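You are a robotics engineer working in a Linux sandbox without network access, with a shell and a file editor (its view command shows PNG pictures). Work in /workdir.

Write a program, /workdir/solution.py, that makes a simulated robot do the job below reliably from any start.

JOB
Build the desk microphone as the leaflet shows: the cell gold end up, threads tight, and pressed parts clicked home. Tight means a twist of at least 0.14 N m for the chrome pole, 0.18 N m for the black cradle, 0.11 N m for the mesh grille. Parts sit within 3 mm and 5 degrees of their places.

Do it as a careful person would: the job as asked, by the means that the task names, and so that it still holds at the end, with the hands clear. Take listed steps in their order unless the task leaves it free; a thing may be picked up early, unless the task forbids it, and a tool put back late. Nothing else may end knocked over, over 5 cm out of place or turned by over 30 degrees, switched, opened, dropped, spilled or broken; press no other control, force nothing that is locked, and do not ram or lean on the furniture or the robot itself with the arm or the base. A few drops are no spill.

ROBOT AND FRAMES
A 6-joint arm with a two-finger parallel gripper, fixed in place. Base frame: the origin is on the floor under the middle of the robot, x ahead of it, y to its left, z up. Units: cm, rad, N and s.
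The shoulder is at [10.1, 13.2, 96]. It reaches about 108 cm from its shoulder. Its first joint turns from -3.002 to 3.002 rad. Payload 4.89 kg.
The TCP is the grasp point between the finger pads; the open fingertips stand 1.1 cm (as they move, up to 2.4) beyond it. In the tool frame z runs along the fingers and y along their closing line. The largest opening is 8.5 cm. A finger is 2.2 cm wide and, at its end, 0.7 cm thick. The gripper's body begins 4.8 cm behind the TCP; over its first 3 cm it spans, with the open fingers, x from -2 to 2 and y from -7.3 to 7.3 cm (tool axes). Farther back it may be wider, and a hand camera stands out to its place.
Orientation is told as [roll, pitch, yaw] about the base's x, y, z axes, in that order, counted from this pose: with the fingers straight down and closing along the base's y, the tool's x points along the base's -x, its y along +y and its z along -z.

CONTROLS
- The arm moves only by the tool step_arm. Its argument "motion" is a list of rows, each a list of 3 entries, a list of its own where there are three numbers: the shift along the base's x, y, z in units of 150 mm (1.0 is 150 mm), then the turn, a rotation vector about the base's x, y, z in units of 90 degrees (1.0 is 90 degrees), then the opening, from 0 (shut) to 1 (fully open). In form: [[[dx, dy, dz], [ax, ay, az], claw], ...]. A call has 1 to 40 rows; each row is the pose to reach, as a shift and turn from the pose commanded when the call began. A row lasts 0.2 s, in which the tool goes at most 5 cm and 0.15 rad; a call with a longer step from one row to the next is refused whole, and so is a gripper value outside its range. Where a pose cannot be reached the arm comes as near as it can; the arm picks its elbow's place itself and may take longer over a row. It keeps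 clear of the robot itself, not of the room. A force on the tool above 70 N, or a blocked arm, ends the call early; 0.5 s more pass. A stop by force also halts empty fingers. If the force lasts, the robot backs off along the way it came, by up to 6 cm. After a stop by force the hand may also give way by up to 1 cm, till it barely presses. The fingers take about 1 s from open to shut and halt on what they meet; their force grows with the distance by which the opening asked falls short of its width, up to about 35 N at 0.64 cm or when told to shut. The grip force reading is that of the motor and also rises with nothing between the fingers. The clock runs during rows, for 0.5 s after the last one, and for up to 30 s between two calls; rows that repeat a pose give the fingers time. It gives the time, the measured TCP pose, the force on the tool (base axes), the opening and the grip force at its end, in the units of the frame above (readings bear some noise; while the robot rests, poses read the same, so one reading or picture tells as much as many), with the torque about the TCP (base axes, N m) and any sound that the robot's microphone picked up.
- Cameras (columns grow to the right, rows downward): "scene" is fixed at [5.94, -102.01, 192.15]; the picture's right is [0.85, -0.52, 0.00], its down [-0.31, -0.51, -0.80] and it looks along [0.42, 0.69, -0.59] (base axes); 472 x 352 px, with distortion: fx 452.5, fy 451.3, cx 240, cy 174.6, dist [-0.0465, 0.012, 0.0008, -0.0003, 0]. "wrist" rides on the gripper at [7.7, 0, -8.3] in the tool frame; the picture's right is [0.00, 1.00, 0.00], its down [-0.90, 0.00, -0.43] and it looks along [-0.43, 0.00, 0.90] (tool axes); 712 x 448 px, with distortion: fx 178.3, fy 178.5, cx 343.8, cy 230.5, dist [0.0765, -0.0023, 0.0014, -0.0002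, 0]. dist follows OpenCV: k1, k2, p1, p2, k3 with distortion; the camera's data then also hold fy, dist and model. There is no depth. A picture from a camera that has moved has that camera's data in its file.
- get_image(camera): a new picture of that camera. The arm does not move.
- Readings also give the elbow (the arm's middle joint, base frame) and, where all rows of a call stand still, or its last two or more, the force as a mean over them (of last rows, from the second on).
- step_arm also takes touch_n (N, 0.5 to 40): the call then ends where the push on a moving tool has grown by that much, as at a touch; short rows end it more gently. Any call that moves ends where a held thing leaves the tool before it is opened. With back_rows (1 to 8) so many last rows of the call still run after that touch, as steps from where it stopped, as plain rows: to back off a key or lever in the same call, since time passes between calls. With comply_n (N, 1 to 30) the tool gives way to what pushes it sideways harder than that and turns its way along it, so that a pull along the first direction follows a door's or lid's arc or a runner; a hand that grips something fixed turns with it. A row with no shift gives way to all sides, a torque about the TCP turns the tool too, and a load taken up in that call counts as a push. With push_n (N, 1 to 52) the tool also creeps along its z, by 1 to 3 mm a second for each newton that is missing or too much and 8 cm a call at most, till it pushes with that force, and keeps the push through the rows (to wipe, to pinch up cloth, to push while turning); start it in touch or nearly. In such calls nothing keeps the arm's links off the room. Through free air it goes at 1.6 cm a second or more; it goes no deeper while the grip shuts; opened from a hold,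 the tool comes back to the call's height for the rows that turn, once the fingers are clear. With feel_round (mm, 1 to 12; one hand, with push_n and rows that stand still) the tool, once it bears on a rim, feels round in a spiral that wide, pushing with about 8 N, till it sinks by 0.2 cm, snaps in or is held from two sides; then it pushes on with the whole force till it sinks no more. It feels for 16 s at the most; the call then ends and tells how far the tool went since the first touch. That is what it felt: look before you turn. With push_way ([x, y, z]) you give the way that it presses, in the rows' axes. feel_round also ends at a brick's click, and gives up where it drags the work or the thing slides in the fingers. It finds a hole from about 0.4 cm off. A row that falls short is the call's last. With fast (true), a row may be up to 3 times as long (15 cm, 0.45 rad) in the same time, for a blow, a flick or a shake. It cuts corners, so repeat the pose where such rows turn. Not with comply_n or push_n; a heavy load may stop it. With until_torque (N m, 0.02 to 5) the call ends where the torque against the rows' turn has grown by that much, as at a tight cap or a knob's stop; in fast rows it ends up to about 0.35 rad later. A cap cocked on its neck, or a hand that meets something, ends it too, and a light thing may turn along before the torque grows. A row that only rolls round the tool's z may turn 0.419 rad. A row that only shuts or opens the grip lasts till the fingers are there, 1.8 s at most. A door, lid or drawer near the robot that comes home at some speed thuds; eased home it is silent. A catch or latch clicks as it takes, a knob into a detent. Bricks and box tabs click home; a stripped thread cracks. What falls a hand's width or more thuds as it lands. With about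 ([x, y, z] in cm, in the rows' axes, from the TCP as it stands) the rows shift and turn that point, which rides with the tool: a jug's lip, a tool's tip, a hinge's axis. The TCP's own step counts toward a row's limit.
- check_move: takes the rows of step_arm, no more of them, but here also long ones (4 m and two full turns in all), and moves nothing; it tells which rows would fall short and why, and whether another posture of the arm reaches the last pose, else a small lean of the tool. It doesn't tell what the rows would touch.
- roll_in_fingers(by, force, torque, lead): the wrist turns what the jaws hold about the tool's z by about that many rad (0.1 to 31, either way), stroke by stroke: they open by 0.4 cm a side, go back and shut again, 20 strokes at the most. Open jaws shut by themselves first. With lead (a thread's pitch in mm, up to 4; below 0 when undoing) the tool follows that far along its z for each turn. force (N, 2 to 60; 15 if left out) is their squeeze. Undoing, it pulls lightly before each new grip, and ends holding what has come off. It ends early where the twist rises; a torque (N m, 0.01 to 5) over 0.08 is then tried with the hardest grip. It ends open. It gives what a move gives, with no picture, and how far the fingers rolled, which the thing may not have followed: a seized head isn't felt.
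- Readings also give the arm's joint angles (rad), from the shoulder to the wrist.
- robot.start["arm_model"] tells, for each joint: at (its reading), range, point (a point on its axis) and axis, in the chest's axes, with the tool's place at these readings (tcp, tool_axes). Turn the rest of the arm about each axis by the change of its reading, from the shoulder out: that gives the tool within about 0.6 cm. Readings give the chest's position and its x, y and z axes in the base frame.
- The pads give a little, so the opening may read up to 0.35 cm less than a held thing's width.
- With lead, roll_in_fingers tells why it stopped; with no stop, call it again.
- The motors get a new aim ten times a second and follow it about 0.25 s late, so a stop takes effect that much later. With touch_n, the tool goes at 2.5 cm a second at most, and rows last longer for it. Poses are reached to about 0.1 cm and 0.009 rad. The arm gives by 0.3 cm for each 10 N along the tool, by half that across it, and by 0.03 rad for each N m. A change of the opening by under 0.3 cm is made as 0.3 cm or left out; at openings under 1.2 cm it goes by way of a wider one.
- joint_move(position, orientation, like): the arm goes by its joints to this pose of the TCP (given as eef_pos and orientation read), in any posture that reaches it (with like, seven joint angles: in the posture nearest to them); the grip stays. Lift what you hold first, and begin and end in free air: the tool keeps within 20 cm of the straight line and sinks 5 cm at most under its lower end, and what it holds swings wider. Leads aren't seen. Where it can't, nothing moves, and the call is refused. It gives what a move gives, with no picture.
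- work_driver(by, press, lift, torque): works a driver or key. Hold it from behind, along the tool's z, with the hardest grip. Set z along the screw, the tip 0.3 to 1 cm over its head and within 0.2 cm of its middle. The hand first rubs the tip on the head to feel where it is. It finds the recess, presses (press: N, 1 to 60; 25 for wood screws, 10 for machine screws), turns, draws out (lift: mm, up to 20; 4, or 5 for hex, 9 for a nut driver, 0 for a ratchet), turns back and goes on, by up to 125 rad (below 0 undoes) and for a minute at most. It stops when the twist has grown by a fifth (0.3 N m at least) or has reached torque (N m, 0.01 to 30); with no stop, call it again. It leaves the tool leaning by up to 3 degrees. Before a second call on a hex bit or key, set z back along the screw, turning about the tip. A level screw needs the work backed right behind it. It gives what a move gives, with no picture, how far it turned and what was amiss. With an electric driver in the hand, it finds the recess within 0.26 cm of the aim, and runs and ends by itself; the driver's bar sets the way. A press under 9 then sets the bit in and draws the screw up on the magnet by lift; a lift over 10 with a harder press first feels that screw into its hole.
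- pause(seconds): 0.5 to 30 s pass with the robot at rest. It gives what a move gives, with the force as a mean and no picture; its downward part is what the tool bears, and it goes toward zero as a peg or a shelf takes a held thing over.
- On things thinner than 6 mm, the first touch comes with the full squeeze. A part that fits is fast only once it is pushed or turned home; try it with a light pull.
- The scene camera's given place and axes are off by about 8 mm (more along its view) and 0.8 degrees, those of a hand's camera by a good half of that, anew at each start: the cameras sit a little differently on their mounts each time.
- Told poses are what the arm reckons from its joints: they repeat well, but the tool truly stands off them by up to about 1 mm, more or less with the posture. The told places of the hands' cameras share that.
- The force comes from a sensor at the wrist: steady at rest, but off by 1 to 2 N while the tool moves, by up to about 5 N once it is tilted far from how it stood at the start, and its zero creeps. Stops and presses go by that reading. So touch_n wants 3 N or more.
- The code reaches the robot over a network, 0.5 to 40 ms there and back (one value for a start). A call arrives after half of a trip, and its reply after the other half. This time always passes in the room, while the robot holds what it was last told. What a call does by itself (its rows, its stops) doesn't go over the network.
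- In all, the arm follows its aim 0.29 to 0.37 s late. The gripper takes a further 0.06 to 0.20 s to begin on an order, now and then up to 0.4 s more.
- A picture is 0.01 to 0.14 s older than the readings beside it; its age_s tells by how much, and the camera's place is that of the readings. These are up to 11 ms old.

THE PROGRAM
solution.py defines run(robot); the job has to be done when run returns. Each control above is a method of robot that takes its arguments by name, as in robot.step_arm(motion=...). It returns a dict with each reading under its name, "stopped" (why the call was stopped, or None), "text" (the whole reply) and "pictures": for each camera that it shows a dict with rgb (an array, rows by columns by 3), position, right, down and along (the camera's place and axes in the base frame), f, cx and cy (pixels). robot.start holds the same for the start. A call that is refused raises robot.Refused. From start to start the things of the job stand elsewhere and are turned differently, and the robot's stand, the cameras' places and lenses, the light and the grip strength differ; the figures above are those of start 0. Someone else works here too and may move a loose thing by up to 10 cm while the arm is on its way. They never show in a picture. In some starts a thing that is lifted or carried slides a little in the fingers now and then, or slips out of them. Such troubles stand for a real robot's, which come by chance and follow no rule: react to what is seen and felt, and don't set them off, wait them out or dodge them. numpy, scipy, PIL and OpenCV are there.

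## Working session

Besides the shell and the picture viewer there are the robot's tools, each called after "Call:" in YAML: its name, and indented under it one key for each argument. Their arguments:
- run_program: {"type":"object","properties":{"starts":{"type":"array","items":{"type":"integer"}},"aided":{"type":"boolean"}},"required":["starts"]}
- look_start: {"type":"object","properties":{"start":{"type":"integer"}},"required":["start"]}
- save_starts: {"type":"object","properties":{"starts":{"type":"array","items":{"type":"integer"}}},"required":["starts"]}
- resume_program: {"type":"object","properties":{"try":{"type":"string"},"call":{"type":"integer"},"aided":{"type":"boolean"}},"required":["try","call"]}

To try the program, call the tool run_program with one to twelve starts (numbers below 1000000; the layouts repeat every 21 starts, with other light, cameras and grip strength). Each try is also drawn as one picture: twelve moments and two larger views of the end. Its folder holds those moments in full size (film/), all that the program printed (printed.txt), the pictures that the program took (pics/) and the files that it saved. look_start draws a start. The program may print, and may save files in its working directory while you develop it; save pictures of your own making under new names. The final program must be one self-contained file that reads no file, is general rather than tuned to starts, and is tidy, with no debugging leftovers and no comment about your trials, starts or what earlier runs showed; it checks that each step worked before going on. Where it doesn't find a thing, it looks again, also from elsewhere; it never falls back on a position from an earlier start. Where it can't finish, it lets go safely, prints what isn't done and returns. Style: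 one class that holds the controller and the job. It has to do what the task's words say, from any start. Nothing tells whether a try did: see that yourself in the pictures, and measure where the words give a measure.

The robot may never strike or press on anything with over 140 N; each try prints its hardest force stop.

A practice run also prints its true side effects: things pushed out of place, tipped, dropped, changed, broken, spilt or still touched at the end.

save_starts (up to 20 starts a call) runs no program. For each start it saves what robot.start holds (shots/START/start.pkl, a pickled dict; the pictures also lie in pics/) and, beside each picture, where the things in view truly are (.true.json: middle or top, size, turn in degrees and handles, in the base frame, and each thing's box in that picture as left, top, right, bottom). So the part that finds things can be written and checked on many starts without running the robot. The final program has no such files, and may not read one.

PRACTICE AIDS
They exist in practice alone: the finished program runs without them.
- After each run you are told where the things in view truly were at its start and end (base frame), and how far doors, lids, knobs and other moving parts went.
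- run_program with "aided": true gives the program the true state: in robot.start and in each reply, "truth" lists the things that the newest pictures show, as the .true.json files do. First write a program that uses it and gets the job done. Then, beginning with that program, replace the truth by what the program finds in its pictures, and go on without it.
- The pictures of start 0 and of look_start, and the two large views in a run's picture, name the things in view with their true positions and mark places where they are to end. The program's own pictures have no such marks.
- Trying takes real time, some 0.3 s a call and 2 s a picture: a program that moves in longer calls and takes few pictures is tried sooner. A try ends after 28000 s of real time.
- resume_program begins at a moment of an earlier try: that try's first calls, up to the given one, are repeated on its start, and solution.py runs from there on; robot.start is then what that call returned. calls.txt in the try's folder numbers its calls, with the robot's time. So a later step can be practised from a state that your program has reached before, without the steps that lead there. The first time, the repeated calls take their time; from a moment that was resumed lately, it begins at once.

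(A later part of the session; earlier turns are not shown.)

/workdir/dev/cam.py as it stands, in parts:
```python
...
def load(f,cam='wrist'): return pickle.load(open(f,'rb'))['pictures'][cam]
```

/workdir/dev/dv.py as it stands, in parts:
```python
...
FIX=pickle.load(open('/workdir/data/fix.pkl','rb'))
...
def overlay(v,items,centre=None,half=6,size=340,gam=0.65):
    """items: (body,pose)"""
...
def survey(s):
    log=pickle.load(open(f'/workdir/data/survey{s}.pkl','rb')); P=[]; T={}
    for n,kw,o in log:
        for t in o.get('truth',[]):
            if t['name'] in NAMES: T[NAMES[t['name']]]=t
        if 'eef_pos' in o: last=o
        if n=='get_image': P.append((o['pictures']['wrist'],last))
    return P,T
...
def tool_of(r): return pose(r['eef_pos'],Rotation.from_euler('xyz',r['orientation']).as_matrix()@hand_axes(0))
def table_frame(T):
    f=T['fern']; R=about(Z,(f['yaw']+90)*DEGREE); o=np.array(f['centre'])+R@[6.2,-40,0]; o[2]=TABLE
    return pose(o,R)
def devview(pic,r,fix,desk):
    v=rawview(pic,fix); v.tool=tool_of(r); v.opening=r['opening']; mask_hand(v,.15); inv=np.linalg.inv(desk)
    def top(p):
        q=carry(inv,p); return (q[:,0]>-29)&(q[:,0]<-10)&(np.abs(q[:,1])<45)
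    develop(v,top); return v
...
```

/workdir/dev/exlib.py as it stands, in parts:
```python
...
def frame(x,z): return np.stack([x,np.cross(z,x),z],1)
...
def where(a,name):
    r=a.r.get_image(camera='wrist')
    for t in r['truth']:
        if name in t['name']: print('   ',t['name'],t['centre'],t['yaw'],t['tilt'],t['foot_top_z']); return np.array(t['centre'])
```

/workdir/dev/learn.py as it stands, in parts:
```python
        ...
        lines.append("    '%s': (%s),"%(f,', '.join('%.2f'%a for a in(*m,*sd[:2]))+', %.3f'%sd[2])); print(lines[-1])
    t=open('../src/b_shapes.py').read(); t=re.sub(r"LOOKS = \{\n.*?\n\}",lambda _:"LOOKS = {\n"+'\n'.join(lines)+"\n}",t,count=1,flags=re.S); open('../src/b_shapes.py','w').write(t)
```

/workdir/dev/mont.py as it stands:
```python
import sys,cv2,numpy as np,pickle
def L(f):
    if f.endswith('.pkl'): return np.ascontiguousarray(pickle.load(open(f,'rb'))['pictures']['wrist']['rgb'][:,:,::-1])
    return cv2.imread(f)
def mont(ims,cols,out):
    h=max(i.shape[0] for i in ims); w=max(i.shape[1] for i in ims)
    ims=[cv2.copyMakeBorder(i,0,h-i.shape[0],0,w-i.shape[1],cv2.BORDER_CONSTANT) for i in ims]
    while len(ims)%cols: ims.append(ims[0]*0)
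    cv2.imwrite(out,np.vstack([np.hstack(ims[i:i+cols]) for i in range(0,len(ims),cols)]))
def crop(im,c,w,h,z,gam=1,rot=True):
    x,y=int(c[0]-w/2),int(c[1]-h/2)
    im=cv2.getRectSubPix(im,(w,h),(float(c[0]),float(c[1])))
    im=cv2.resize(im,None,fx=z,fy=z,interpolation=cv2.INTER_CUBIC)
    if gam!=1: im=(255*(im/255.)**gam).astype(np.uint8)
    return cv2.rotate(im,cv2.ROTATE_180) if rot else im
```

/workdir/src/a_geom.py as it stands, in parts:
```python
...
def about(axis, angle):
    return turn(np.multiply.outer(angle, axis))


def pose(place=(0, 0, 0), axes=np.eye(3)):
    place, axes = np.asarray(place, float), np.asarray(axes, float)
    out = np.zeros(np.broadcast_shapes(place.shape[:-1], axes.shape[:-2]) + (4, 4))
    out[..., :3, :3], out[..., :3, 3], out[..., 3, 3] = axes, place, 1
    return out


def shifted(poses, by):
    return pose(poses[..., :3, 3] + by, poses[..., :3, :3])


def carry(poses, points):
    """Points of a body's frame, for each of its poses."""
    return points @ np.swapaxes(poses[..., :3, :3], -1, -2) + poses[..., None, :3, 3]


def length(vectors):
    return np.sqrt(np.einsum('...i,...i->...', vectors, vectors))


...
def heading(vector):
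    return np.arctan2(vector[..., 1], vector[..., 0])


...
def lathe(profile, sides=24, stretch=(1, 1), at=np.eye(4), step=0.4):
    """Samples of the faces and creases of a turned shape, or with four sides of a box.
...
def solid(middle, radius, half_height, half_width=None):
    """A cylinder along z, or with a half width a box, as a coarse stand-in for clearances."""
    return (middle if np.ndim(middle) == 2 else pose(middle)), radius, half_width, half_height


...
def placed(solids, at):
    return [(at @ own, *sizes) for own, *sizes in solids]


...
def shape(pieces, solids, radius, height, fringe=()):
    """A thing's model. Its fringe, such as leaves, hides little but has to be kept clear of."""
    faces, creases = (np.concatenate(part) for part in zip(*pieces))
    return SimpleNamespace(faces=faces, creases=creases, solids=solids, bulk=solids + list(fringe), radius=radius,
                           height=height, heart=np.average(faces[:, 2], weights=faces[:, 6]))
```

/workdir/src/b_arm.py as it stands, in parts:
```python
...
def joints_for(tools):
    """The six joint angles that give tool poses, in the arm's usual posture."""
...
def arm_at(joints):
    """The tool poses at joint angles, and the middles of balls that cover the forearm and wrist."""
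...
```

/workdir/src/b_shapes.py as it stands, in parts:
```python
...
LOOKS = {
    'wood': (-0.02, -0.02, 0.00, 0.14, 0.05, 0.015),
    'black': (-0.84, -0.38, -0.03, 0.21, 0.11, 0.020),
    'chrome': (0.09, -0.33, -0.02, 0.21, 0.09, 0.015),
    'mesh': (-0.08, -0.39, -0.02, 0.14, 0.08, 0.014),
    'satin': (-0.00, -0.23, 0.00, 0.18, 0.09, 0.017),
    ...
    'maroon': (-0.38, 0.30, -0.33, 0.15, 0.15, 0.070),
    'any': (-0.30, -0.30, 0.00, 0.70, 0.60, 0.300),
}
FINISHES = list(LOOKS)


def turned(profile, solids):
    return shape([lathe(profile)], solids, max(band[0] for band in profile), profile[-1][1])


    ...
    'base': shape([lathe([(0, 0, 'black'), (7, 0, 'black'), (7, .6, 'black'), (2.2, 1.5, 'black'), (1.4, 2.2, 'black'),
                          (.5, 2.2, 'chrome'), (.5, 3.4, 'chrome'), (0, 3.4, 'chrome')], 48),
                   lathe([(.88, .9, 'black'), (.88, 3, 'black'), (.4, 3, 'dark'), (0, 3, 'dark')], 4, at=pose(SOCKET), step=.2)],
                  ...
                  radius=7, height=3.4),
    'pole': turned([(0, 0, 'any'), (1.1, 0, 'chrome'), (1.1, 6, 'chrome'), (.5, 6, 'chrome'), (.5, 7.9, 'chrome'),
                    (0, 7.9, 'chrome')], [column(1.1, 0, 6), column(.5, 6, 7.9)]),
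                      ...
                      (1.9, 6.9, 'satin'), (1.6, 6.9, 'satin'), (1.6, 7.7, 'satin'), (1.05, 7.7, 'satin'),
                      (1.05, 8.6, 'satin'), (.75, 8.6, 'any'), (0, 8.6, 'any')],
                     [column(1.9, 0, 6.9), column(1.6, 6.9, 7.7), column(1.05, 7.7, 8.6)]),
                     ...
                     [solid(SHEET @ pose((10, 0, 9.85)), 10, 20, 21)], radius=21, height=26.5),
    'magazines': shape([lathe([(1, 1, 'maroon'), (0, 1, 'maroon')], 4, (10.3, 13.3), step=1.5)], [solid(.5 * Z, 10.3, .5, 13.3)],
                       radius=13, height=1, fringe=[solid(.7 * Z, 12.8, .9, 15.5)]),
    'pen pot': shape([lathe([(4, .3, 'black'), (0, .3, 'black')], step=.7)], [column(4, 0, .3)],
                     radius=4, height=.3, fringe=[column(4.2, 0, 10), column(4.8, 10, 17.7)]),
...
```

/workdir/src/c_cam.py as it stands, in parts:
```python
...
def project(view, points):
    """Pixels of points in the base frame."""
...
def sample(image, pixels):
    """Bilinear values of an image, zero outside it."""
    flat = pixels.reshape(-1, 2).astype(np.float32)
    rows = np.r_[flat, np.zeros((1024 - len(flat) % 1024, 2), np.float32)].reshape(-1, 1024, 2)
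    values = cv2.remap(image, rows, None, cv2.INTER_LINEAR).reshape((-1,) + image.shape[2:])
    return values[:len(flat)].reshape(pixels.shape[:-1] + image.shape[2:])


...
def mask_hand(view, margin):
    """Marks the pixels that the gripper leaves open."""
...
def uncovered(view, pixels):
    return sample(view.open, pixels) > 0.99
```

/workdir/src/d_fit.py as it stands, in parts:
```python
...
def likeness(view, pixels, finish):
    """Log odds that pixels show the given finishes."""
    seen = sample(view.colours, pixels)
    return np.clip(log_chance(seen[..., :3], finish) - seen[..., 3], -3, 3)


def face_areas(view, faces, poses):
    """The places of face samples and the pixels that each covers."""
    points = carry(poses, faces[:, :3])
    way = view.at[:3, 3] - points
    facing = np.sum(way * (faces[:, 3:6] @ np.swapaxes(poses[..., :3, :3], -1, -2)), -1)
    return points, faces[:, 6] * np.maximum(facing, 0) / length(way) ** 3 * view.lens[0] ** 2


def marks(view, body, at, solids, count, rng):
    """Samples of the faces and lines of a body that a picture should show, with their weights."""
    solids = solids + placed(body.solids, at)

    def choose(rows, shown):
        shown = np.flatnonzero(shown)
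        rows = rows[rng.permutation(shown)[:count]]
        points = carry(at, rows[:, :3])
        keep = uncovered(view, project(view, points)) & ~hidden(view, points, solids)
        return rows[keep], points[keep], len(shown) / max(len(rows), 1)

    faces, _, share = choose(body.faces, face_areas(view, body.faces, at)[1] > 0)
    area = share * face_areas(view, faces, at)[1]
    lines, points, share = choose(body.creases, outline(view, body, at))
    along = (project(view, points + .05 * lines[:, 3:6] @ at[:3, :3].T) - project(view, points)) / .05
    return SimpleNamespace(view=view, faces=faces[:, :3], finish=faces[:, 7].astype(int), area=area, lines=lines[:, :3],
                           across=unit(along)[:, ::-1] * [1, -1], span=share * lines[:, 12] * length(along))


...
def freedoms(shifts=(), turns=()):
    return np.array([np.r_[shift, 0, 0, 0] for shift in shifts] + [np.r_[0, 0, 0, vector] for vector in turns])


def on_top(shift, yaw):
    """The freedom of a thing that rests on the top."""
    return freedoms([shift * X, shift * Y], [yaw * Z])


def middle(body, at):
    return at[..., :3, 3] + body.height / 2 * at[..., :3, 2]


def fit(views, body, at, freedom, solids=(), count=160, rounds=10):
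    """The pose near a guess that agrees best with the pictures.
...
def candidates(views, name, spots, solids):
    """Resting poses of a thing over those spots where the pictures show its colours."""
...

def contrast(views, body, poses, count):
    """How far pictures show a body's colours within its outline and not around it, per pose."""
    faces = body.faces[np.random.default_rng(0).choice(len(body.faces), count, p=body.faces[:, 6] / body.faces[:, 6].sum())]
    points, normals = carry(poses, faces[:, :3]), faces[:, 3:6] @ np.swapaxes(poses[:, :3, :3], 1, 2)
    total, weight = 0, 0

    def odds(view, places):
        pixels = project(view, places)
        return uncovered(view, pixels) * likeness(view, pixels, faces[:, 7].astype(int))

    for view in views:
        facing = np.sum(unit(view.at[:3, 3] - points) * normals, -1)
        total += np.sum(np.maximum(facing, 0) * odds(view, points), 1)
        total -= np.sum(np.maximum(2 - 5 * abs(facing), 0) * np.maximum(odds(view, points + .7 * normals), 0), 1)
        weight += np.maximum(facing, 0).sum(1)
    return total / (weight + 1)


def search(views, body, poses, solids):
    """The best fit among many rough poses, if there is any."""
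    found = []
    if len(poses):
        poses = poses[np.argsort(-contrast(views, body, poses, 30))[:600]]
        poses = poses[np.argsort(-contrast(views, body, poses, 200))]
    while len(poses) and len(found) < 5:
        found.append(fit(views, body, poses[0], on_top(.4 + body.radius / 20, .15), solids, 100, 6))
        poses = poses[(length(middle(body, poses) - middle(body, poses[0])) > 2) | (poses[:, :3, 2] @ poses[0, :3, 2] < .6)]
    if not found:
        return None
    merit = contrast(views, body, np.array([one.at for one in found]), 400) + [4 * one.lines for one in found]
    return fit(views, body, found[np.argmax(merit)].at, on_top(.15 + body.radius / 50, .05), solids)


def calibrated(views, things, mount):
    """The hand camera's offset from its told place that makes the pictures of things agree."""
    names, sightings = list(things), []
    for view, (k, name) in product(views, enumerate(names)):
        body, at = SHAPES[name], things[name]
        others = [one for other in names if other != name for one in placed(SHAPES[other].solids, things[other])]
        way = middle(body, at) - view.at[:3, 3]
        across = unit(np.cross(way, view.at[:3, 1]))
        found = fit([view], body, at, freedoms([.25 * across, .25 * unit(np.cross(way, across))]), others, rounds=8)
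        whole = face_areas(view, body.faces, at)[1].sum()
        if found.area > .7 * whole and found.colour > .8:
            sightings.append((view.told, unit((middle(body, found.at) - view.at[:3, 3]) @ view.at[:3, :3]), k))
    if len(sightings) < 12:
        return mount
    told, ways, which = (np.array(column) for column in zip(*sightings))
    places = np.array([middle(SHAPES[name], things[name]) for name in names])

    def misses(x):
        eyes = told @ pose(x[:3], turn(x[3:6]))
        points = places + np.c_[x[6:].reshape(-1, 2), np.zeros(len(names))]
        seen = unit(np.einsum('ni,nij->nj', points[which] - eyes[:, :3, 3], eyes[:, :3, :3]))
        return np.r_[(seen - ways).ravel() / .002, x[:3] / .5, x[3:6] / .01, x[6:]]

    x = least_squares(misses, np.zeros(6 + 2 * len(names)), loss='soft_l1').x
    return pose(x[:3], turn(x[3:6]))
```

```bash
cd /workdir; python - <<'E'
p='src/d_fit.py'; s=open(p).read()
i=s.index("def contrast"); j=s.index("def calibrated")
s=s[:i]+'''def search(views, body, poses, solids):
    """The best fit among many rough poses, if there is any."""
    rng, found = np.random.default_rng(0), []
    for count in (30, 200):
        faces = body.faces[rng.choice(len(body.faces), count, p=body.faces[:, 6] / body.faces[:, 6].sum())]
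        scores = np.zeros(len(poses))
        for view in views:
            points, area = face_areas(view, faces, poses)
            pixels = project(view, points)
            scores += np.sum(area / faces[:, 6] * uncovered(view, pixels) * likeness(view, pixels, faces[:, 7].astype(int)), 1)
        poses = poses[np.argsort(-scores)[:600]]
    while len(poses) and len(found) < 5:
        found.append(fit(views, body, poses[0], on_top(.4 + body.radius / 20, .15), solids, 100, 6))
        poses = poses[(length(middle(body, poses) - middle(body, poses[0])) > 2) | (poses[:, :3, 2] @ poses[0, :3, 2] < .6)]
    if not found:
        return None
    return fit(views, body, max(found, key=lambda one: one.score).at, on_top(.15 + body.radius / 50, .05), solids)


def spots_on(at, half_depth, half_width, step):
    """A grid of points about the origin of a level frame."""
    return carry(at, np.mgrid[-half_depth:half_depth:step, -half_width:half_width:step, 0:1].reshape(3, -1).T)


def bareness(views, points):
    """Mean log odds that the pictures show bare wood at points of the top."""
    seen = [(uncovered(view, pixels), likeness(view, pixels, 0)) for view in views for pixels in [project(view, points)]]
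    return (sum(shown * odds for shown, odds in seen) - 1) / (sum(shown for shown, _ in seen) + .3)


def find_top(views, leaflet):
    """The rectangle of the wooden top on which the leaflet stands, as a flat box."""
    spots = spots_on(leaflet @ pose(-15 * X), 30, 90, .5)
    bare = cv2.morphologyEx(np.uint8(bareness(views, spots).reshape(120, 360) > -1.2), cv2.MORPH_OPEN, np.ones((5, 5)))
    labels = cv2.connectedComponents(bare)[1].ravel()
    area = spots[labels == np.argmax(np.bincount(labels, bare.ravel()))]
    frames = pose(leaflet[:3, 3], about(Z, np.arange(-.3, .3, .005)) @ leaflet[:3, :3])
    low, high = np.percentile(carry(np.linalg.inv(frames), area[::5]), [.2, 99.8], axis=1)
    k = np.argmin(np.prod((high - low)[:, :2], 1))
    return solid(frames[k] @ pose((low[k] + high[k]) / 2), (high - low)[k, 0] / 2, 0, (high - low)[k, 1] / 2)


'''+s[j:]
open(p,'w').write(s)
E
cd dev; cat > t8.py <<'E'
from dv import *
W=pickle.load(open('../data/poses.pkl','rb')); M={}
O1=['base','fern','pen pot','magazines','cradle','capsule','ring']; O2=['shield','block','barrel','grille','cell','pole']
def sol(Th,but=None): return [x for k,a in Th.items() if k!=but for x in placed(SHAPES[k].solids,a)]
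def bulk(Th): return [x for k,a in Th.items() for x in placed(SHAPES[k].bulk,a)]
for s in eval(sys.argv[1]):
    P,T=survey(s); A=W[s]; t0=time.time(); L=A['leaflet']
    V=[devview(p,r,np.zeros(6),L) for p,r in P[1:]]
    top=find_top(V,L); d=np.linalg.inv(table_frame(T))@top[0]
    Th={'leaflet':L}; F={}; mount=np.eye(4)
    for O in O1,O2:
        for n in O:
            b=SHAPES[n]; spots=spots_on(top[0],top[1],top[2],max(.6,b.radius/4))
            if n=='block': spots=spots[length(spots-Th['shield'][:3,3])<7]
            f=search(V,b,candidates(V,n,spots,bulk(Th)),sol(Th)); Th[n]=f.at; F[n]=f
        mount=calibrated(V,{k:Th[k] for k in('base','barrel','cradle','grille','capsule','ring','cell','pole') if k in Th},mount)
        for v in V: v.at=v.told@mount; mask_hand(v,.1)
        for n in F: F[n]=fit(V,SHAPES[n],Th[n],on_top(.2,.05),sol(Th,n)); Th[n]=F[n].at
    M[s]=mount; out=[]
    for n in F:
        e=(middle(SHAPES[n],Th[n])-(T[n]['centre'] if n in T else middle(SHAPES[n],A[n])))[:2]; a=np.degrees(np.arccos(np.clip(Th[n][:3,2]@A[n][:3,2],-1,1)))
        if a>4 or length(e)>(3 if n in('fern','magazines') else .35) or F[n].colour<1.2 or F[n].lines<.3*(n not in('pen pot','magazines')): out.append('%s %.0f%s(%.1f/%.0f)'%(n[:3],10*length(e),'!%.0f'%a if a>4 else '',F[n].colour,100*F[n].lines))
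    print(s,'top x %.1f..%.1f y %.1f..%.1f yaw %.1f'%(d[0,3]-top[1],d[0,3]+top[1],d[1,3]-top[2],d[1,3]+top[2],heading(d[:3,0])/DEGREE),' '.join(out),'| %.0f'%(time.time()-t0),flush=True)
E
export OMP_NUM_THREADS=1 OPENBLAS_NUM_THREADS=1;  python t8.py "range(0,11)" > /tmp/a & python t8.py "range(11,21)" > /tmp/b; wait; cat /tmp/a /tmp/b
```

```text
0 top x -45.4..6.8 y -88.0..53.6 yaw 6.2 pen 641(1.5/0) pol 19!180(1.9/48) | 32
1 top x -45.1..6.5 y -84.3..52.3 yaw 4.6 pen 658(1.1/0) blo 2(2.6/29) | 30
2 top x -44.1..5.8 y -85.4..55.2 yaw 6.6 pen 697(2.2/0) pol 832!161(1.8/26) | 31
3 top x -44.6..7.0 y -86.7..53.3 yaw 4.3 pen 583(2.1/0) | 31
4 top x -44.1..7.5 y -87.0..54.0 yaw 5.4 pen 2(1.2/0) bar 1(0.9/43) | 31
5 top x -45.1..6.3 y -83.8..54.5 yaw 4.9 pen 1(1.1/0) | 31
6 top x -44.2..6.5 y -83.1..53.0 yaw 4.3  | 30
7 top x -44.7..9.9 y -87.3..52.6 yaw 2.0  | 30
8 top x -37.7..5.1 y -85.3..53.1 yaw 6.4 pen 1(0.9/0) | 30
9 top x -44.5..6.7 y -86.6..52.7 yaw 4.9  | 30
10 top x -45.7..7.7 y -88.2..52.9 yaw 3.7 pen 519(1.8/0) | 30
11 top x -44.4..5.5 y -85.1..55.1 yaw 4.2 blo 4(2.1/33) | 31
12 top x -44.4..6.8 y -88.3..53.9 yaw 4.6 pen 629(1.7/0) blo 2(1.9/30) | 30
13 top x -45.1..5.1 y -85.1..52.8 yaw 6.3 pen 517(2.9/0) | 31
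14 top x -44.2..7.6 y -86.3..53.6 yaw 3.7 pen 2(1.1/0) pol 364!90(1.6/38) | 31
15 top x -43.4..6.2 y -87.6..57.4 yaw 5.2 pen 666(2.7/0) | 31
16 top x -46.5..7.0 y -84.5..53.9 yaw 3.2 bar 1(0.4/40) | 31
17 top x -44.2..6.7 y -88.4..55.8 yaw 4.6 pen 3(1.1/0) cel 780!180(0.9/23) | 30
18 top x -44.7..9.2 y -87.4..55.9 yaw 2.1  | 30
19 top x -47.1..7.5 y -86.0..53.4 yaw 4.6 pen 2(1.2/0) | 30
20 top x -42.4..5.8 y -85.6..53.3 yaw 4.0 pen 630(1.4/0) blo 2(2.5/29) | 31
```

```bash
cd /workdir; python - <<'E'
p='src/d_fit.py'; s=open(p).read()
s=s.replace("""    return fit(views, body, max(found, key=lambda one: one.score).at, on_top(.15 + body.radius / 50, .05), solids)
""","""    best = max(found, key=lambda one: one.score).at
    turned_round = pose(middle(body, best)) @ pose(0 * Z, about(Z, np.pi)) @ shifted(best, -middle(body, best))
    return max((fit(views, body, at, on_top(.3 + body.radius / 50, .05), solids) for at in (best, turned_round)),
               key=lambda one: one.score)
""")
s=s.replace("""    spots = spots_on(leaflet @ pose(-15 * X), 30, 90, .5)
""","""    spots = spots_on(leaflet @ pose(-15 * X), 30, 90, .5)
    views = [view for view in views if (view.at[:3, 3] - leaflet[:3, 3]) @ leaflet[:3, 0] > -30]
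""")
open(p,'w').write(s)
E
cd dev; python - <<'E'
from dv import *
W=pickle.load(open('../data/poses.pkl','rb'))
for s in (0,5,7,17): 
    P,T=survey(s); print([round(float(((p['position']-W[s]['leaflet'][:3,3])@W[s]['leaflet'][:3,0])),1) for p,r in P])
E
export OMP_NUM_THREADS=1 OPENBLAS_NUM_THREADS=1;  python t8.py "range(0,11)" > /tmp/a & python t8.py "range(11,21)" > /tmp/b; wait; cat /tmp/a /tmp/b
```

```text
[-51.5, -49.3, -32.9, -25.7, -33.3, -33.9, -26.0, -27.6, -26.9]
[-55.0, -49.3, -35.8, -31.3, -33.2, -33.2, -25.2, -27.1, -32.5]
[-59.9, -50.4, -37.9, -33.5, -34.4, -34.4, -27.3, -31.3, -36.6]
[-50.7, -48.6, -33.9, -27.8, -32.6, -30.8, -22.4, -25.5, -29.2]
0 top x -46.9..4.3 y -78.1..53.7 yaw 7.3 pen 641(1.6/0) pol 19!179(1.9/48) | 31
1 top x -42.5..9.5 y -64.7..51.0 yaw 0.0 pen 3(1.0/0) blo 2(2.6/29) | 32
2 top x -46.5..1.5 y -72.9..54.5 yaw 9.4 pen 695(2.0/0) pol 847!159(2.0/26) | 32
3 top x -45.7..4.8 y -74.0..52.8 yaw 5.7 pen 632(1.2/0) | 33
4 top x -43.0..8.5 y -86.1..52.8 yaw 3.4 pen 492(1.1/0) bar 1(0.8/43) | 32
5 top x -42.4..8.9 y -83.2..48.0 yaw 0.6 pen 2(1.0/0) | 33
6 top x -43.9..5.0 y -67.1..50.0 yaw 4.9  | 33
7 top x -30.9..11.1 y -63.8..53.7 yaw 0.0 pen 4(1.2/0) | 30
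8 top x -34.0..6.0 y -84.8..53.2 yaw 3.9 pen 1(1.0/0) | 30
9 top x -39.1..10.9 y -76.5..43.0 yaw -4.6  | 31
10 top x -44.0..11.0 y -87.0..-22.5 yaw 0.0 bas 659(0.2/37) fer 1351(1.4/16) pen 598(1.8/0) cra 293(0.6/31) cap 521(0.1/15) bar 489(-0.3/29) gri 760!90(-0.2/40) pol 504!41(2.2/36) | 28
11 top x -47.6..2.1 y -72.5..54.7 yaw 8.2 pen 677(2.8/0) blo 4(2.1/33) | 31
12 top x -46.4..4.1 y -74.5..53.4 yaw 6.9 pen 634(1.7/0) blo 3(1.9/30) | 33
13 top x -38.3..-7.7 y -73.6..52.0 yaw -7.4 pen 519(2.9/0) | 31
14 top x -45.8..5.6 y -77.9..53.6 yaw 5.4 pen 1(1.1/0) pol 366!90(1.6/39) | 33
15 top x -44.8..3.5 y -80.9..57.1 yaw 7.4 pen 666(2.7/0) | 33
16 top x -32.0..9.0 y -64.0..40.0 yaw 0.0 bar 1(0.5/39) | 33
17 top x -43.4..4.5 y -90.8..55.4 yaw 8.0 cel 644!90(0.2/28) | 33
18 top x -35.2..9.3 y -68.8..56.8 yaw 3.3 blo 1(2.4/30) | 32
19 top x -46.1..8.7 y -85.9..44.3 yaw 2.9 pen 2(1.2/0) | 31
20 top x -44.4..4.0 y -67.0..53.7 yaw 5.7 pen 635(1.5/0) blo 2(2.5/28) | 29
```

```bash
cd /workdir/dev; cat > t11.py <<'E'
from dv import *
W=pickle.load(open('../data/poses.pkl','rb')); ims=[]
for s in (0,10,13,17):
    P,T=survey(s); L=W[s]['leaflet']; V=[devview(p,r,np.zeros(6),L) for p,r in P[1:]]
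    spots = spots_on(L @ pose(-15 * X), 30, 90, .5)
    b=bareness(V,spots).reshape(120,360); ims.append(cv2.resize(cv2.cvtColor(np.uint8(np.clip((b+3)/3.4,0,1)*255),cv2.COLOR_GRAY2BGR),None,fx=2,fy=2)[::-1,::-1])
    v=V[6]; ims.append(np.ascontiguousarray(cv2.resize(sample(v.rgb,project(v,spots)).reshape(120,360,3),None,fx=2,fy=2)[::-1,::-1,::-1]))
mont(ims,2,'/workdir/pics/a.png')
E
python t11.py
```

```text
(no output)
```

View /workdir/pics/a.png

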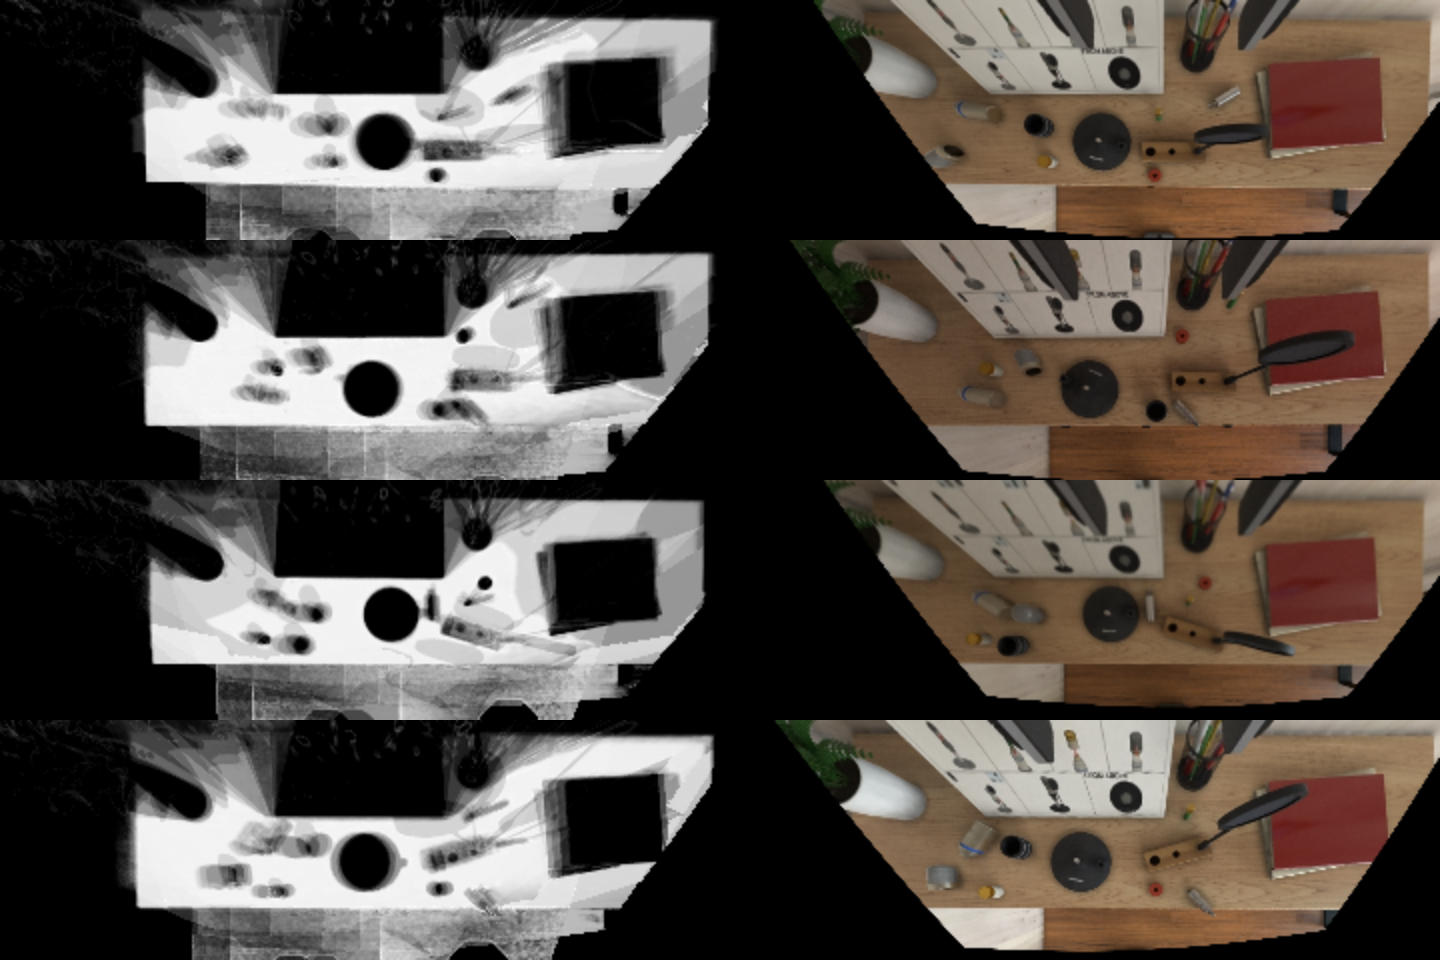

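```bash
cd /workdir; python - <<'E'
p='src/d_fit.py'; s=open(p).read()
i=s.index("def find_top"); j=s.index("def calibrated")
s=s[:i]+'''def find_top(views, leaflet):
    """The wooden top as a flat box, from the steps in the pictures at its front edge and ends."""
    frames = leaflet @ pose(-15 * X, about(Z, np.arange(-.2, .2, .015)))
    maps = bareness(views, spots_on(frames, 30, 90, .5)).reshape(-1, 120, 360)
    across = maps[:, :, 100:280].mean(2)
    k, front = np.unravel_index(np.argmax(across[:, 2:60] - across[:, :58]), (len(frames), 58))
    right, left = np.flatnonzero(np.percentile(maps[k, front + 3:front + 25], 70, axis=0) > -1.3)[[0, -1]] / 2 - 90
    front, back = (front + 1) / 2 - 30, 25
    return solid(frames[k] @ pose(((front + back) / 2, (left + right) / 2, 0)), (back - front) / 2, 0, (left - right) / 2)


'''+s[j:]
open(p,'w').write(s)
E
cd dev; cat > t12.py <<'E'
from dv import *
W=pickle.load(open('../data/poses.pkl','rb'))
b=shape([lathe([(1,0,'any'),(1, 1, 'maroon'), (0, 1, 'maroon')], 4, (10.3, 13.3), step=1.5)], [], 13, 1)
for s in range(21):
    P,T=survey(s); L=W[s]['leaflet']; V=[devview(p,r,np.zeros(6),L) for p,r in P[1:]]; t=time.time()
    top=find_top(V,L); d=np.linalg.inv(table_frame(T))@top[0]
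    print(s,'top x %.1f..%.1f y %.1f..%.1f yaw %.1f'%(d[0,3]-top[1],d[0,3]+top[1],d[1,3]-top[2],d[1,3]+top[2],heading(d[:3,0])/DEGREE),round(time.time()-t,1),end=' ')
    if s<4:
        V=[devview(p,r,FIX[s],L) for p,r in P[1:]]; f=fit(V,b,W[s]['magazines'],freedoms(np.eye(3),[.03*Z]),count=300,rounds=14); print(f.at[:3,3]-W[s]['magazines'][:3,3],f.lines,end='')
    print()
E
python t12.py
```

```text
0 top x -31.3..10.7 y -78.5..54.0 yaw -0.1 0.7 [-0.4   0.58  0.69] 0.4866793245432516
1 top x -30.6..9.9 y -76.5..52.5 yaw -0.3 0.5 [-0.53  0.51  0.46] 0.4484775141675326
2 top x -31.6..10.4 y -74.3..55.7 yaw -0.0 0.6 [-0.39  0.52  0.42] 0.5094924884296383
3 top x -31.7..9.8 y -75.1..52.9 yaw -1.1 0.5 [-0.49  0.36  0.57] 0.449994405655915
4 top x -31.4..10.1 y -74.5..54.0 yaw 0.6 0.6 
5 top x -31.6..9.9 y -79.0..55.0 yaw -0.3 0.5 
6 top x -31.4..10.6 y -73.6..52.9 yaw -0.3 0.5 
7 top x -32.0..11.0 y -74.8..52.7 yaw -0.3 0.5 
8 top x -31.3..10.7 y -77.7..52.8 yaw -0.1 0.5 
9 top x -31.4..10.1 y -81.0..53.0 yaw 0.6 0.4 
10 top x -31.4..10.1 y -78.0..53.5 yaw 0.6 0.6 
11 top x -32.3..10.2 y -75.7..55.3 yaw -0.1 0.5 
12 top x -31.6..9.9 y -76.5..54.5 yaw -0.3 0.5 
13 top x -31.5..10.0 y -78.1..52.9 yaw -0.3 0.5 
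14 top x -31.8..10.7 y -78.9..53.6 yaw -0.3 0.5 
15 top x -31.5..10.5 y -77.8..58.7 yaw -0.3 0.5 
16 top x -31.6..9.9 y -76.5..54.0 yaw -0.3 0.6 
17 top x -32.6..9.9 y -71.0..55.5 yaw -0.3 0.5 
18 top x -31.8..10.7 y -78.6..56.9 yaw -0.1 0.6 
19 top x -31.6..9.9 y -74.5..54.0 yaw -0.3 0.5 
20 top x -32.0..10.0 y -72.5..54.0 yaw -0.3 0.5 
```

```bash
cd /workdir; python - <<'E'
p='src/b_shapes.py'; s=open(p).read()
s=s.replace("lathe([(1, 1, 'maroon'), (0, 1, 'maroon')], 4, (10.3, 13.3), step=1.5)], [solid(.5 * Z, 10.3, .5, 13.3)]","lathe([(1, 1.5, 'maroon'), (0, 1.5, 'maroon')], 4, (10.3, 13.3), step=1.5)], [solid(.7 * Z, 10.3, .7, 13.3)]").replace("radius=13, height=1, fringe=[solid(.7 * Z, 12.8, .9, 15.5)]","radius=13, height=1.5, fringe=[solid(.9 * Z, 12.8, .9, 15.3)]")
open(p,'w').write(s)
E
cd dev; export OMP_NUM_THREADS=1 OPENBLAS_NUM_THREADS=1;  python t8.py "range(0,11)" > /tmp/a & python t8.py "range(11,21)" > /tmp/b; wait; cat /tmp/a /tmp/b | sed 's/top x.*yaw [-0-9.]*//'
```

```text
0  pol 19!179(1.9/48) | 34
1  pen 3(1.0/0) blo 2(2.6/29) | 32
2  pen 1(1.1/0) pol 909!64(2.1/21) | 34
3  pen 3(1.0/0) | 34
4  bar 1(1.0/43) | 33
5  pen 2(1.0/0) | 32
6   | 32
7  pen 4(1.2/0) | 33
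8  pen 1(1.0/0) | 34
9   | 33
10  pen 2(1.1/0) | 33
11  blo 4(2.1/33) | 34
12  shi 921!90(0.3/23) blo 963(-2.9/18) | 32
13  pen 1(1.0/0) | 34
14  pen 1(1.1/0) pol 366!90(1.6/39) | 34
15  pen 860(1.2/0) | 33
16  bar 1(0.4/39) | 32
17  cel 773!180(0.8/22) | 32
18  blo 1(2.4/30) | 32
19   | 34
20  pen 2(1.1/0) blo 2(2.5/29) | 33
```

```bash
cd /workdir/dev; cat > t13.py <<'E'
from dv import *
W=pickle.load(open('../data/poses.pkl','rb')); ims=[]
def sol(Th,but=None): return [x for k,a in Th.items() if k!=but for x in placed(SHAPES[k].solids,a)]
for n in ('pole','grille'):
  b=SHAPES[n]
  for s in range(21):
    P,T=survey(s); A=W[s]; V=[devview(p,r,FIX[s],A['leaflet']) for p,r in P[1:]]; at=A[n]
    if at[2,2]>.5: continue
    fl=pose(middle(b,at))@pose(0*Z,about(Z,np.pi))@shifted(at,-middle(b,at))
    f,g=[fit(V,b,a,on_top(.5,.05),sol(A,n),300,12) for a in(at,fl)]
    print(n,s,'%.2f | col %.2f %.2f lines %.2f %.2f'%(g.score/f.score,f.colour,g.colour,f.lines,g.lines))
    if s==0 and n=='pole':
        for k in(3,4,5,6): ims.append(overlay(V[k],[(b,f.at)],half=6))
        for k in(3,4,5,6): ims.append(overlay(V[k],[(b,g.at)],half=6))
mont(ims,4,'/workdir/pics/a.png')
E
python t13.py | awk '{printf "%s;  ",$0; if(NR%2==0) print ""}'
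```

```text
pole 0 1.01 | col 1.79 1.85 lines 0.49 0.48;  pole 1 0.89 | col 2.16 1.88 lines 0.46 0.41;  
pole 2 0.79 | col 1.55 1.02 lines 0.49 0.43;  pole 3 0.90 | col 1.89 1.58 lines 0.54 0.50;  
pole 4 0.88 | col 1.98 1.67 lines 0.51 0.47;  pole 5 0.96 | col 1.46 1.24 lines 0.47 0.46;  
pole 6 0.84 | col 2.16 1.60 lines 0.47 0.40;  pole 7 0.80 | col 1.90 1.39 lines 0.47 0.41;  
pole 8 0.81 | col 2.05 1.62 lines 0.50 0.41;  pole 9 0.77 | col 1.85 1.31 lines 0.45 0.37;  
pole 10 0.79 | col 1.93 1.52 lines 0.49 0.42;  pole 11 0.80 | col 1.69 1.20 lines 0.51 0.45;  
pole 12 0.88 | col 2.19 1.94 lines 0.45 0.39;  pole 13 0.78 | col 2.29 1.81 lines 0.52 0.44;  
pole 14 0.75 | col 1.03 0.68 lines 0.50 0.41;  pole 15 0.91 | col 1.80 1.54 lines 0.48 0.44;  
pole 16 0.83 | col 1.99 1.56 lines 0.53 0.45;  pole 17 0.77 | col 1.97 1.44 lines 0.43 0.36;  
pole 18 0.81 | col 1.54 1.21 lines 0.45 0.39;  pole 19 0.77 | col 2.00 1.48 lines 0.57 0.48;  
pole 20 0.85 | col 1.92 1.48 lines 0.50 0.41;  grille 0 0.64 | col 2.34 1.44 lines 0.45 0.38;  
grille 1 0.86 | col 2.64 1.41 lines 0.46 0.40;  grille 2 0.72 | col 2.51 1.14 lines 0.49 0.42;  
grille 3 0.72 | col 2.30 1.55 lines 0.44 0.37;  grille 4 0.66 | col 2.12 1.52 lines 0.44 0.35;  
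grille 5 0.61 | col 2.12 1.41 lines 0.48 0.40;  grille 6 0.68 | col 2.41 1.27 lines 0.47 0.38;  
grille 8 0.68 | col 2.25 1.57 lines 0.44 0.36;  grille 9 0.81 | col 2.57 1.27 lines 0.46 0.42;  
grille 10 0.60 | col 1.94 1.24 lines 0.47 0.38;  grille 11 0.68 | col 2.17 1.51 lines 0.43 0.36;  
grille 12 0.67 | col 2.29 1.52 lines 0.43 0.35;  grille 14 0.75 | col 2.48 1.16 lines 0.48 0.43;  
grille 15 0.63 | col 1.98 1.28 lines 0.50 0.43;  grille 17 0.63 | col 2.27 1.62 lines 0.44 0.37;  
grille 19 0.60 | col 1.81 0.85 lines 0.52 0.46;  grille 20 0.64 | col 2.27 1.52 lines 0.44 0.38;  
```

View /workdir/pics/a.png

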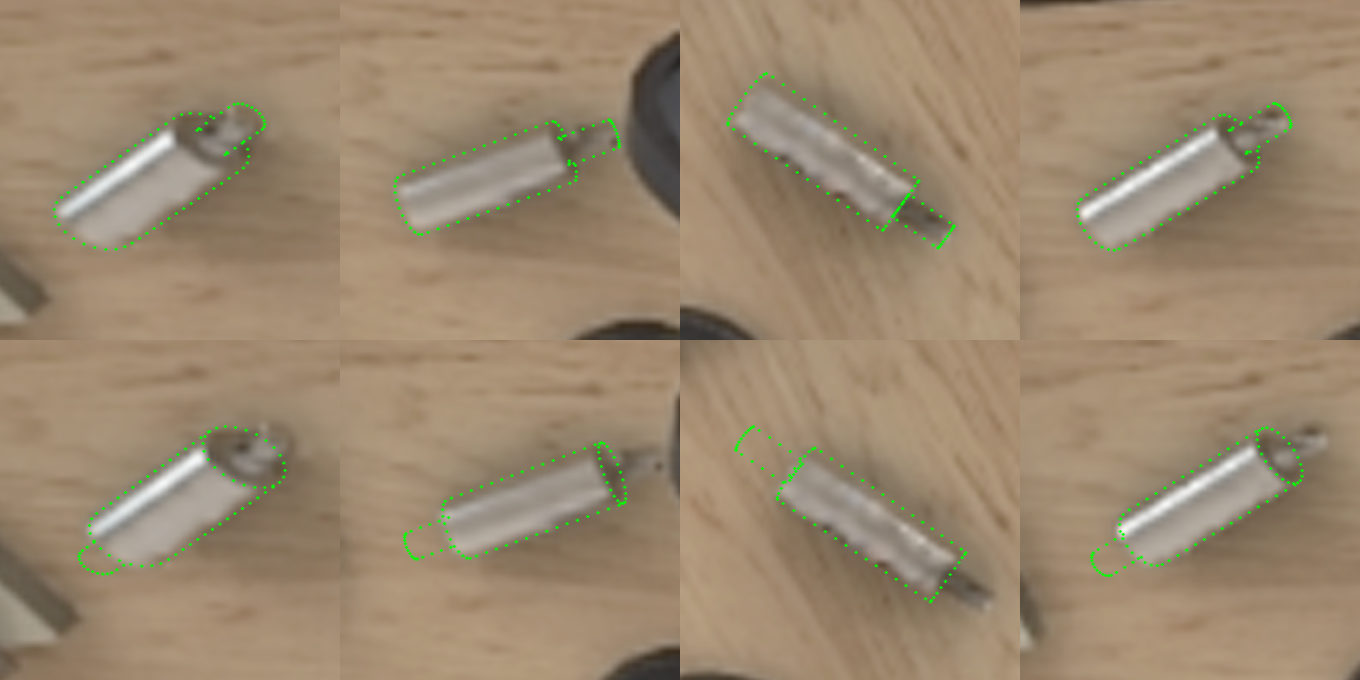

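```bash
cd /workdir; python - <<'E'
p='src/d_fit.py'; s=open(p).read()
i=s.index("def face_areas"); j=s.index("def marks")
s=s[:i]+'''def faces_seen(view, faces, poses):
    """The places of face samples, the pixels that each covers and its finish; bare metal may mirror the top."""
    points, normals = carry(poses, faces[:, :3]), faces[:, 3:6] @ np.swapaxes(poses[..., :3, :3], -1, -2)
    way = view.at[:3, 3] - points
    facing, finish = np.sum(way * normals, -1), faces[:, 7].astype(int)
    mirrors = np.isin(finish, METALS) & (2 * facing * normals[..., 2] < way[..., 2])
    area = faces[:, 6] * np.maximum(facing, 0) / length(way) ** 3 * view.lens[0] ** 2
    return points, area, np.where(mirrors, FINISHES.index('mirror'), finish)


'''+s[j:]
s=s.replace("""    faces, _, share = choose(body.faces, face_areas(view, body.faces, at)[1] > 0)
    area = share * face_areas(view, faces, at)[1]
""","""    faces, _, share = choose(body.faces, faces_seen(view, body.faces, at)[1] > 0)
    _, area, finish = faces_seen(view, faces, at)
    area *= share
""").replace("finish=faces[:, 7].astype(int), area","finish=finish, area").replace("face_areas(view, body.faces, at)[1].sum()","faces_seen(view, body.faces, at)[1].sum()")
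i=s.index("    for count in (30, 200):"); j=s.index("    turned_round")
s=s[:i]+'''    for count in (30, 200):
        faces = body.faces[rng.choice(len(body.faces), count, p=body.faces[:, 6] / body.faces[:, 6].sum())]
        scores = np.zeros(len(poses))
        for view in views:
            points, area, finish = faces_seen(view, faces, poses)
            pixels = project(view, points)
            scores += np.sum(area / faces[:, 6] * uncovered(view, pixels) * likeness(view, pixels, finish), 1)
        poses = best_apart(poses[np.argsort(-scores)], body, 60)[:800]
    while len(poses) and len(found) < 6:
        found.append(fit(views, body, poses[0], on_top(.4 + body.radius / 20, .15), solids, 100, 6))
        poses = poses[(length(middle(body, poses) - middle(body, poses[0])) > 3) | (abs(poses[:, :3, 2] @ poses[0, :3, 2]) < .7)]
    if not found:
        return None
    best = max(found, key=lambda one: (one.colour + 8 * one.lines) * one.area ** .2).at
'''+s[j:]
s=s.replace('''def search(views''','''def best_apart(poses, body, most):
    """The leading poses, but only so many from each hand's breadth of the top."""
    counts, keep = {}, []
    for cell in map(tuple, middle(body, poses)[:, :2] // 5):
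        counts[cell] = counts.get(cell, 0) + 1
        keep.append(counts[cell] <= most)
    return poses[np.array(keep, bool)]


def search(views''')
open(p,'w').write(s)
p='src/b_shapes.py'; s=open(p).read()
s=s.replace("    'any': (","    'mirror': (-0.25, -0.14, 0.0, 0.2, 0.14, 0.025),\n    'thread': (-0.25, -0.3, 0.0, 0.3, 0.14, 0.025),\n    'any': (")
s=s.replace("FINISHES = list(LOOKS)\n","FINISHES = list(LOOKS)\nMETALS = [FINISHES.index(name) for name in ('chrome', 'satin')]\n")
s=s.replace("""turned([(0, 0, 'any'), (1.1, 0, 'chrome'), (1.1, 6, 'chrome'), (.5, 6, 'chrome'), (.5, 7.9, 'chrome'),""","""turned([(0, 0, 'dark'), (.5, 0, 'chrome'), (1.1, 0, 'chrome'), (1.1, 6, 'chrome'), (.5, 6, 'thread'), (.5, 7.9, 'chrome'),""")
s=s.replace("(.5, 2.2, 'chrome'), (.5, 3.4, 'chrome'), (0, 3.4, 'chrome')","(.5, 2.2, 'thread'), (.5, 3.4, 'chrome'), (0, 3.4, 'chrome')")
s=s.replace("(.75, 8.6, 'any'), (0, 8.6, 'any')","(.75, 8.6, 'dark'), (0, 8.6, 'dark')")
open(p,'w').write(s)
p='dev/t8.py'; s=open(p).read()
s=s.replace("spots_on(top[0],top[1],top[2],","spots_on(top[0],top[1],top[2]-5,")
open(p,'w').write(s)
E
cd dev; export OMP_NUM_THREADS=1 OPENBLAS_NUM_THREADS=1; python learn.py keep;  python t8.py "range(0,11)" > /tmp/a & python t8.py "range(11,21)" > /tmp/b; wait; cat /tmp/a /tmp/b | sed 's/top x.*yaw [-0-9.]*//'
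```

```text
    'wood': (-0.02, -0.02, 0.00, 0.14, 0.05, 0.015),
    'black': (-0.83, -0.38, -0.03, 0.21, 0.11, 0.020),
    'chrome': (0.19, -0.36, -0.03, 0.15, 0.06, 0.014),
    'mesh': (-0.08, -0.39, -0.02, 0.14, 0.08, 0.014),
    'satin': (0.07, -0.26, 0.00, 0.12, 0.05, 0.015),
    'white': (0.32, -0.45, -0.02, 0.27, 0.09, 0.016),
    'red': (-0.47, 0.57, -0.25, 0.14, 0.13, 0.059),
    'green': (-0.66, -0.10, 0.32, 0.28, 0.18, 0.132),
    'gold': (-0.22, 0.56, 0.23, 0.15, 0.18, 0.067),
    'blue': (-0.22, -0.76, -0.11, 0.14, 0.20, 0.026),
    'dark': (-1.81, -0.16, -0.01, 0.41, 0.12, 0.037),
    'grey': (-0.56, -0.40, -0.04, 0.20, 0.11, 0.016),
    'oak': (-0.27, 0.17, 0.03, 0.18, 0.08, 0.020),
    'paper': (0.45, -0.45, -0.02, 0.24, 0.04, 0.013),
    'leaf': (-0.98, -0.20, 0.40, 0.43, 0.12, 0.207),
    'maroon': (-0.37, 0.29, -0.32, 0.16, 0.15, 0.075),
    'mirror': (-0.17, -0.14, 0.00, 0.19, 0.11, 0.020),
    'thread': (-0.10, -0.33, -0.02, 0.20, 0.10, 0.015),
    'any': (-0.30, -0.30, 0.00, 0.70, 0.60, 0.300),
0   | 36
1  pen 507(1.2/0) blo 2(2.6/29) | 40
2  pen 493(1.3/0) | 35
3  pen 490(1.4/0) | 36
4  pen 498(1.1/0) | 37
5  pen 1(1.0/0) | 38
6  pen 556(1.7/0) | 38
7  pen 501(1.0/0) | 38
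8  pen 503(1.3/0) | 37
9   | 37
10  pen 2(1.1/0) | 36
11  pen 495(1.1/0) blo 4(2.1/33) | 36
12   | 39
13  pen 1(1.0/0) | 35
14  pen 1(1.1/0) | 35
15   | 37
16  pen 500(1.9/0) bar 2(1.0/41) | 37
17  pen 546(0.0/0) | 37
18  pen 507(0.8/0) blo 1(2.4/30) | 38
19   | 37
20  pen 489(1.5/0) blo 2(2.6/29) | 36
```

```bash
cd /workdir; python - <<'E'
p='src/b_shapes.py'; s=open(p).read()
s=s.replace("shape([lathe([(4, .3, 'black'), (0, .3, 'black')], step=.7)]","shape([lathe([(0, 0, 'any'), (4, 0, 'black'), (4, .3, 'black'), (0, .3, 'black')], step=.7)]")
open(p,'w').write(s)
p='dev/t8.py'; s=open(p).read()
s=s.replace("O1=['base','fern','pen pot','magazines','cradle','capsule','ring']; O2=['shield',","O1=['base','fern','magazines','cradle','capsule','ring']; O2=['shield','pen pot',")
open(p,'w').write(s)
E
cd dev; export OMP_NUM_THREADS=1 OPENBLAS_NUM_THREADS=1; python t8.py "range(0,11)" > /tmp/a & python t8.py "range(11,21)" > /tmp/b; wait; cat /tmp/a /tmp/b | sed 's/top x.*yaw [-0-9.]*//' | tr '\n' ' '
python - <<'E'
from dv import *
log=pickle.load(open('../runs/021_start3/log.pkl','rb')); E=[];E2=[]
for n,kw,o in log:
    if 'eef_pos' in o:
        t=tool_of(o); q=joints_for(t); j=np.array(o['joint angles']); E.append(q-j[[0,1,3,4,5,6]]); E2.append(np.abs(arm_at(q)[0]-t).max())
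print(); print(np.abs(E).max(0),max(E2)); print({k:v for k,v in log[-2][2].items() if k not in('pictures','truth','text')})
E
```

```text
0  pen 2(1.2/47) | 39 1  pen 1(0.9/44) blo 2(2.6/29) | 37 2  pen 1(1.1/48) | 38 3  pen 3(0.9/45) | 37 4  pen 1(1.0/47) | 37 5  pen 2(1.0/49) | 39 6   | 40 7   | 38 8  pen 1(0.8/47) | 30 9   | 27 10  pen 2(1.0/50) | 26 11  blo 4(2.1/33) | 39 12   | 37 13  pen 1(0.9/47) | 38 14  pen 2(1.0/49) | 37 15  pen 2(1.2/45) | 37 16  pen 1(1.2/46) bar 2(1.0/41) | 38 17  pen 2(1.0/46) | 39 18  pen 2(1.2/43) blo 1(2.4/30) | 39 19  pen 0(1.1/48) | 31 20  pen 1(1.1/45) blo 2(2.6/29) | 27 
[0. 0. 0. 0. 0. 0.] 4.263256414560601e-14
{'stopped': None, 'time_s': 34.0, 'eef_pos': [77.95, 10.41, 111.21], 'orientation': [0.002, 0.0, -0.122], 'contact_force': [-0.3, -0.2, -0.2], 'mean force': [-0.33, -0.26, 0.05], 'wrist_torque': [0.03, -0.04, 0.0], 'opening': 2.96, 'grip_force': 0.1, 'joint angles': [-0.042, 0.553, 0.0, 0.934, 1.489, 1.569, 0.08], 'elbow': [28.4, -0.31, 132.09], "joints allow a turn about the tool's z of": [2.967, -3.142], 'chest position': [0.01, 0.01, 96.01], 'chest axes': [[1.0, 0.0, 0.0], [0.0, 1.0, 0.0], [0.0, 0.0, 1.0]]}
```

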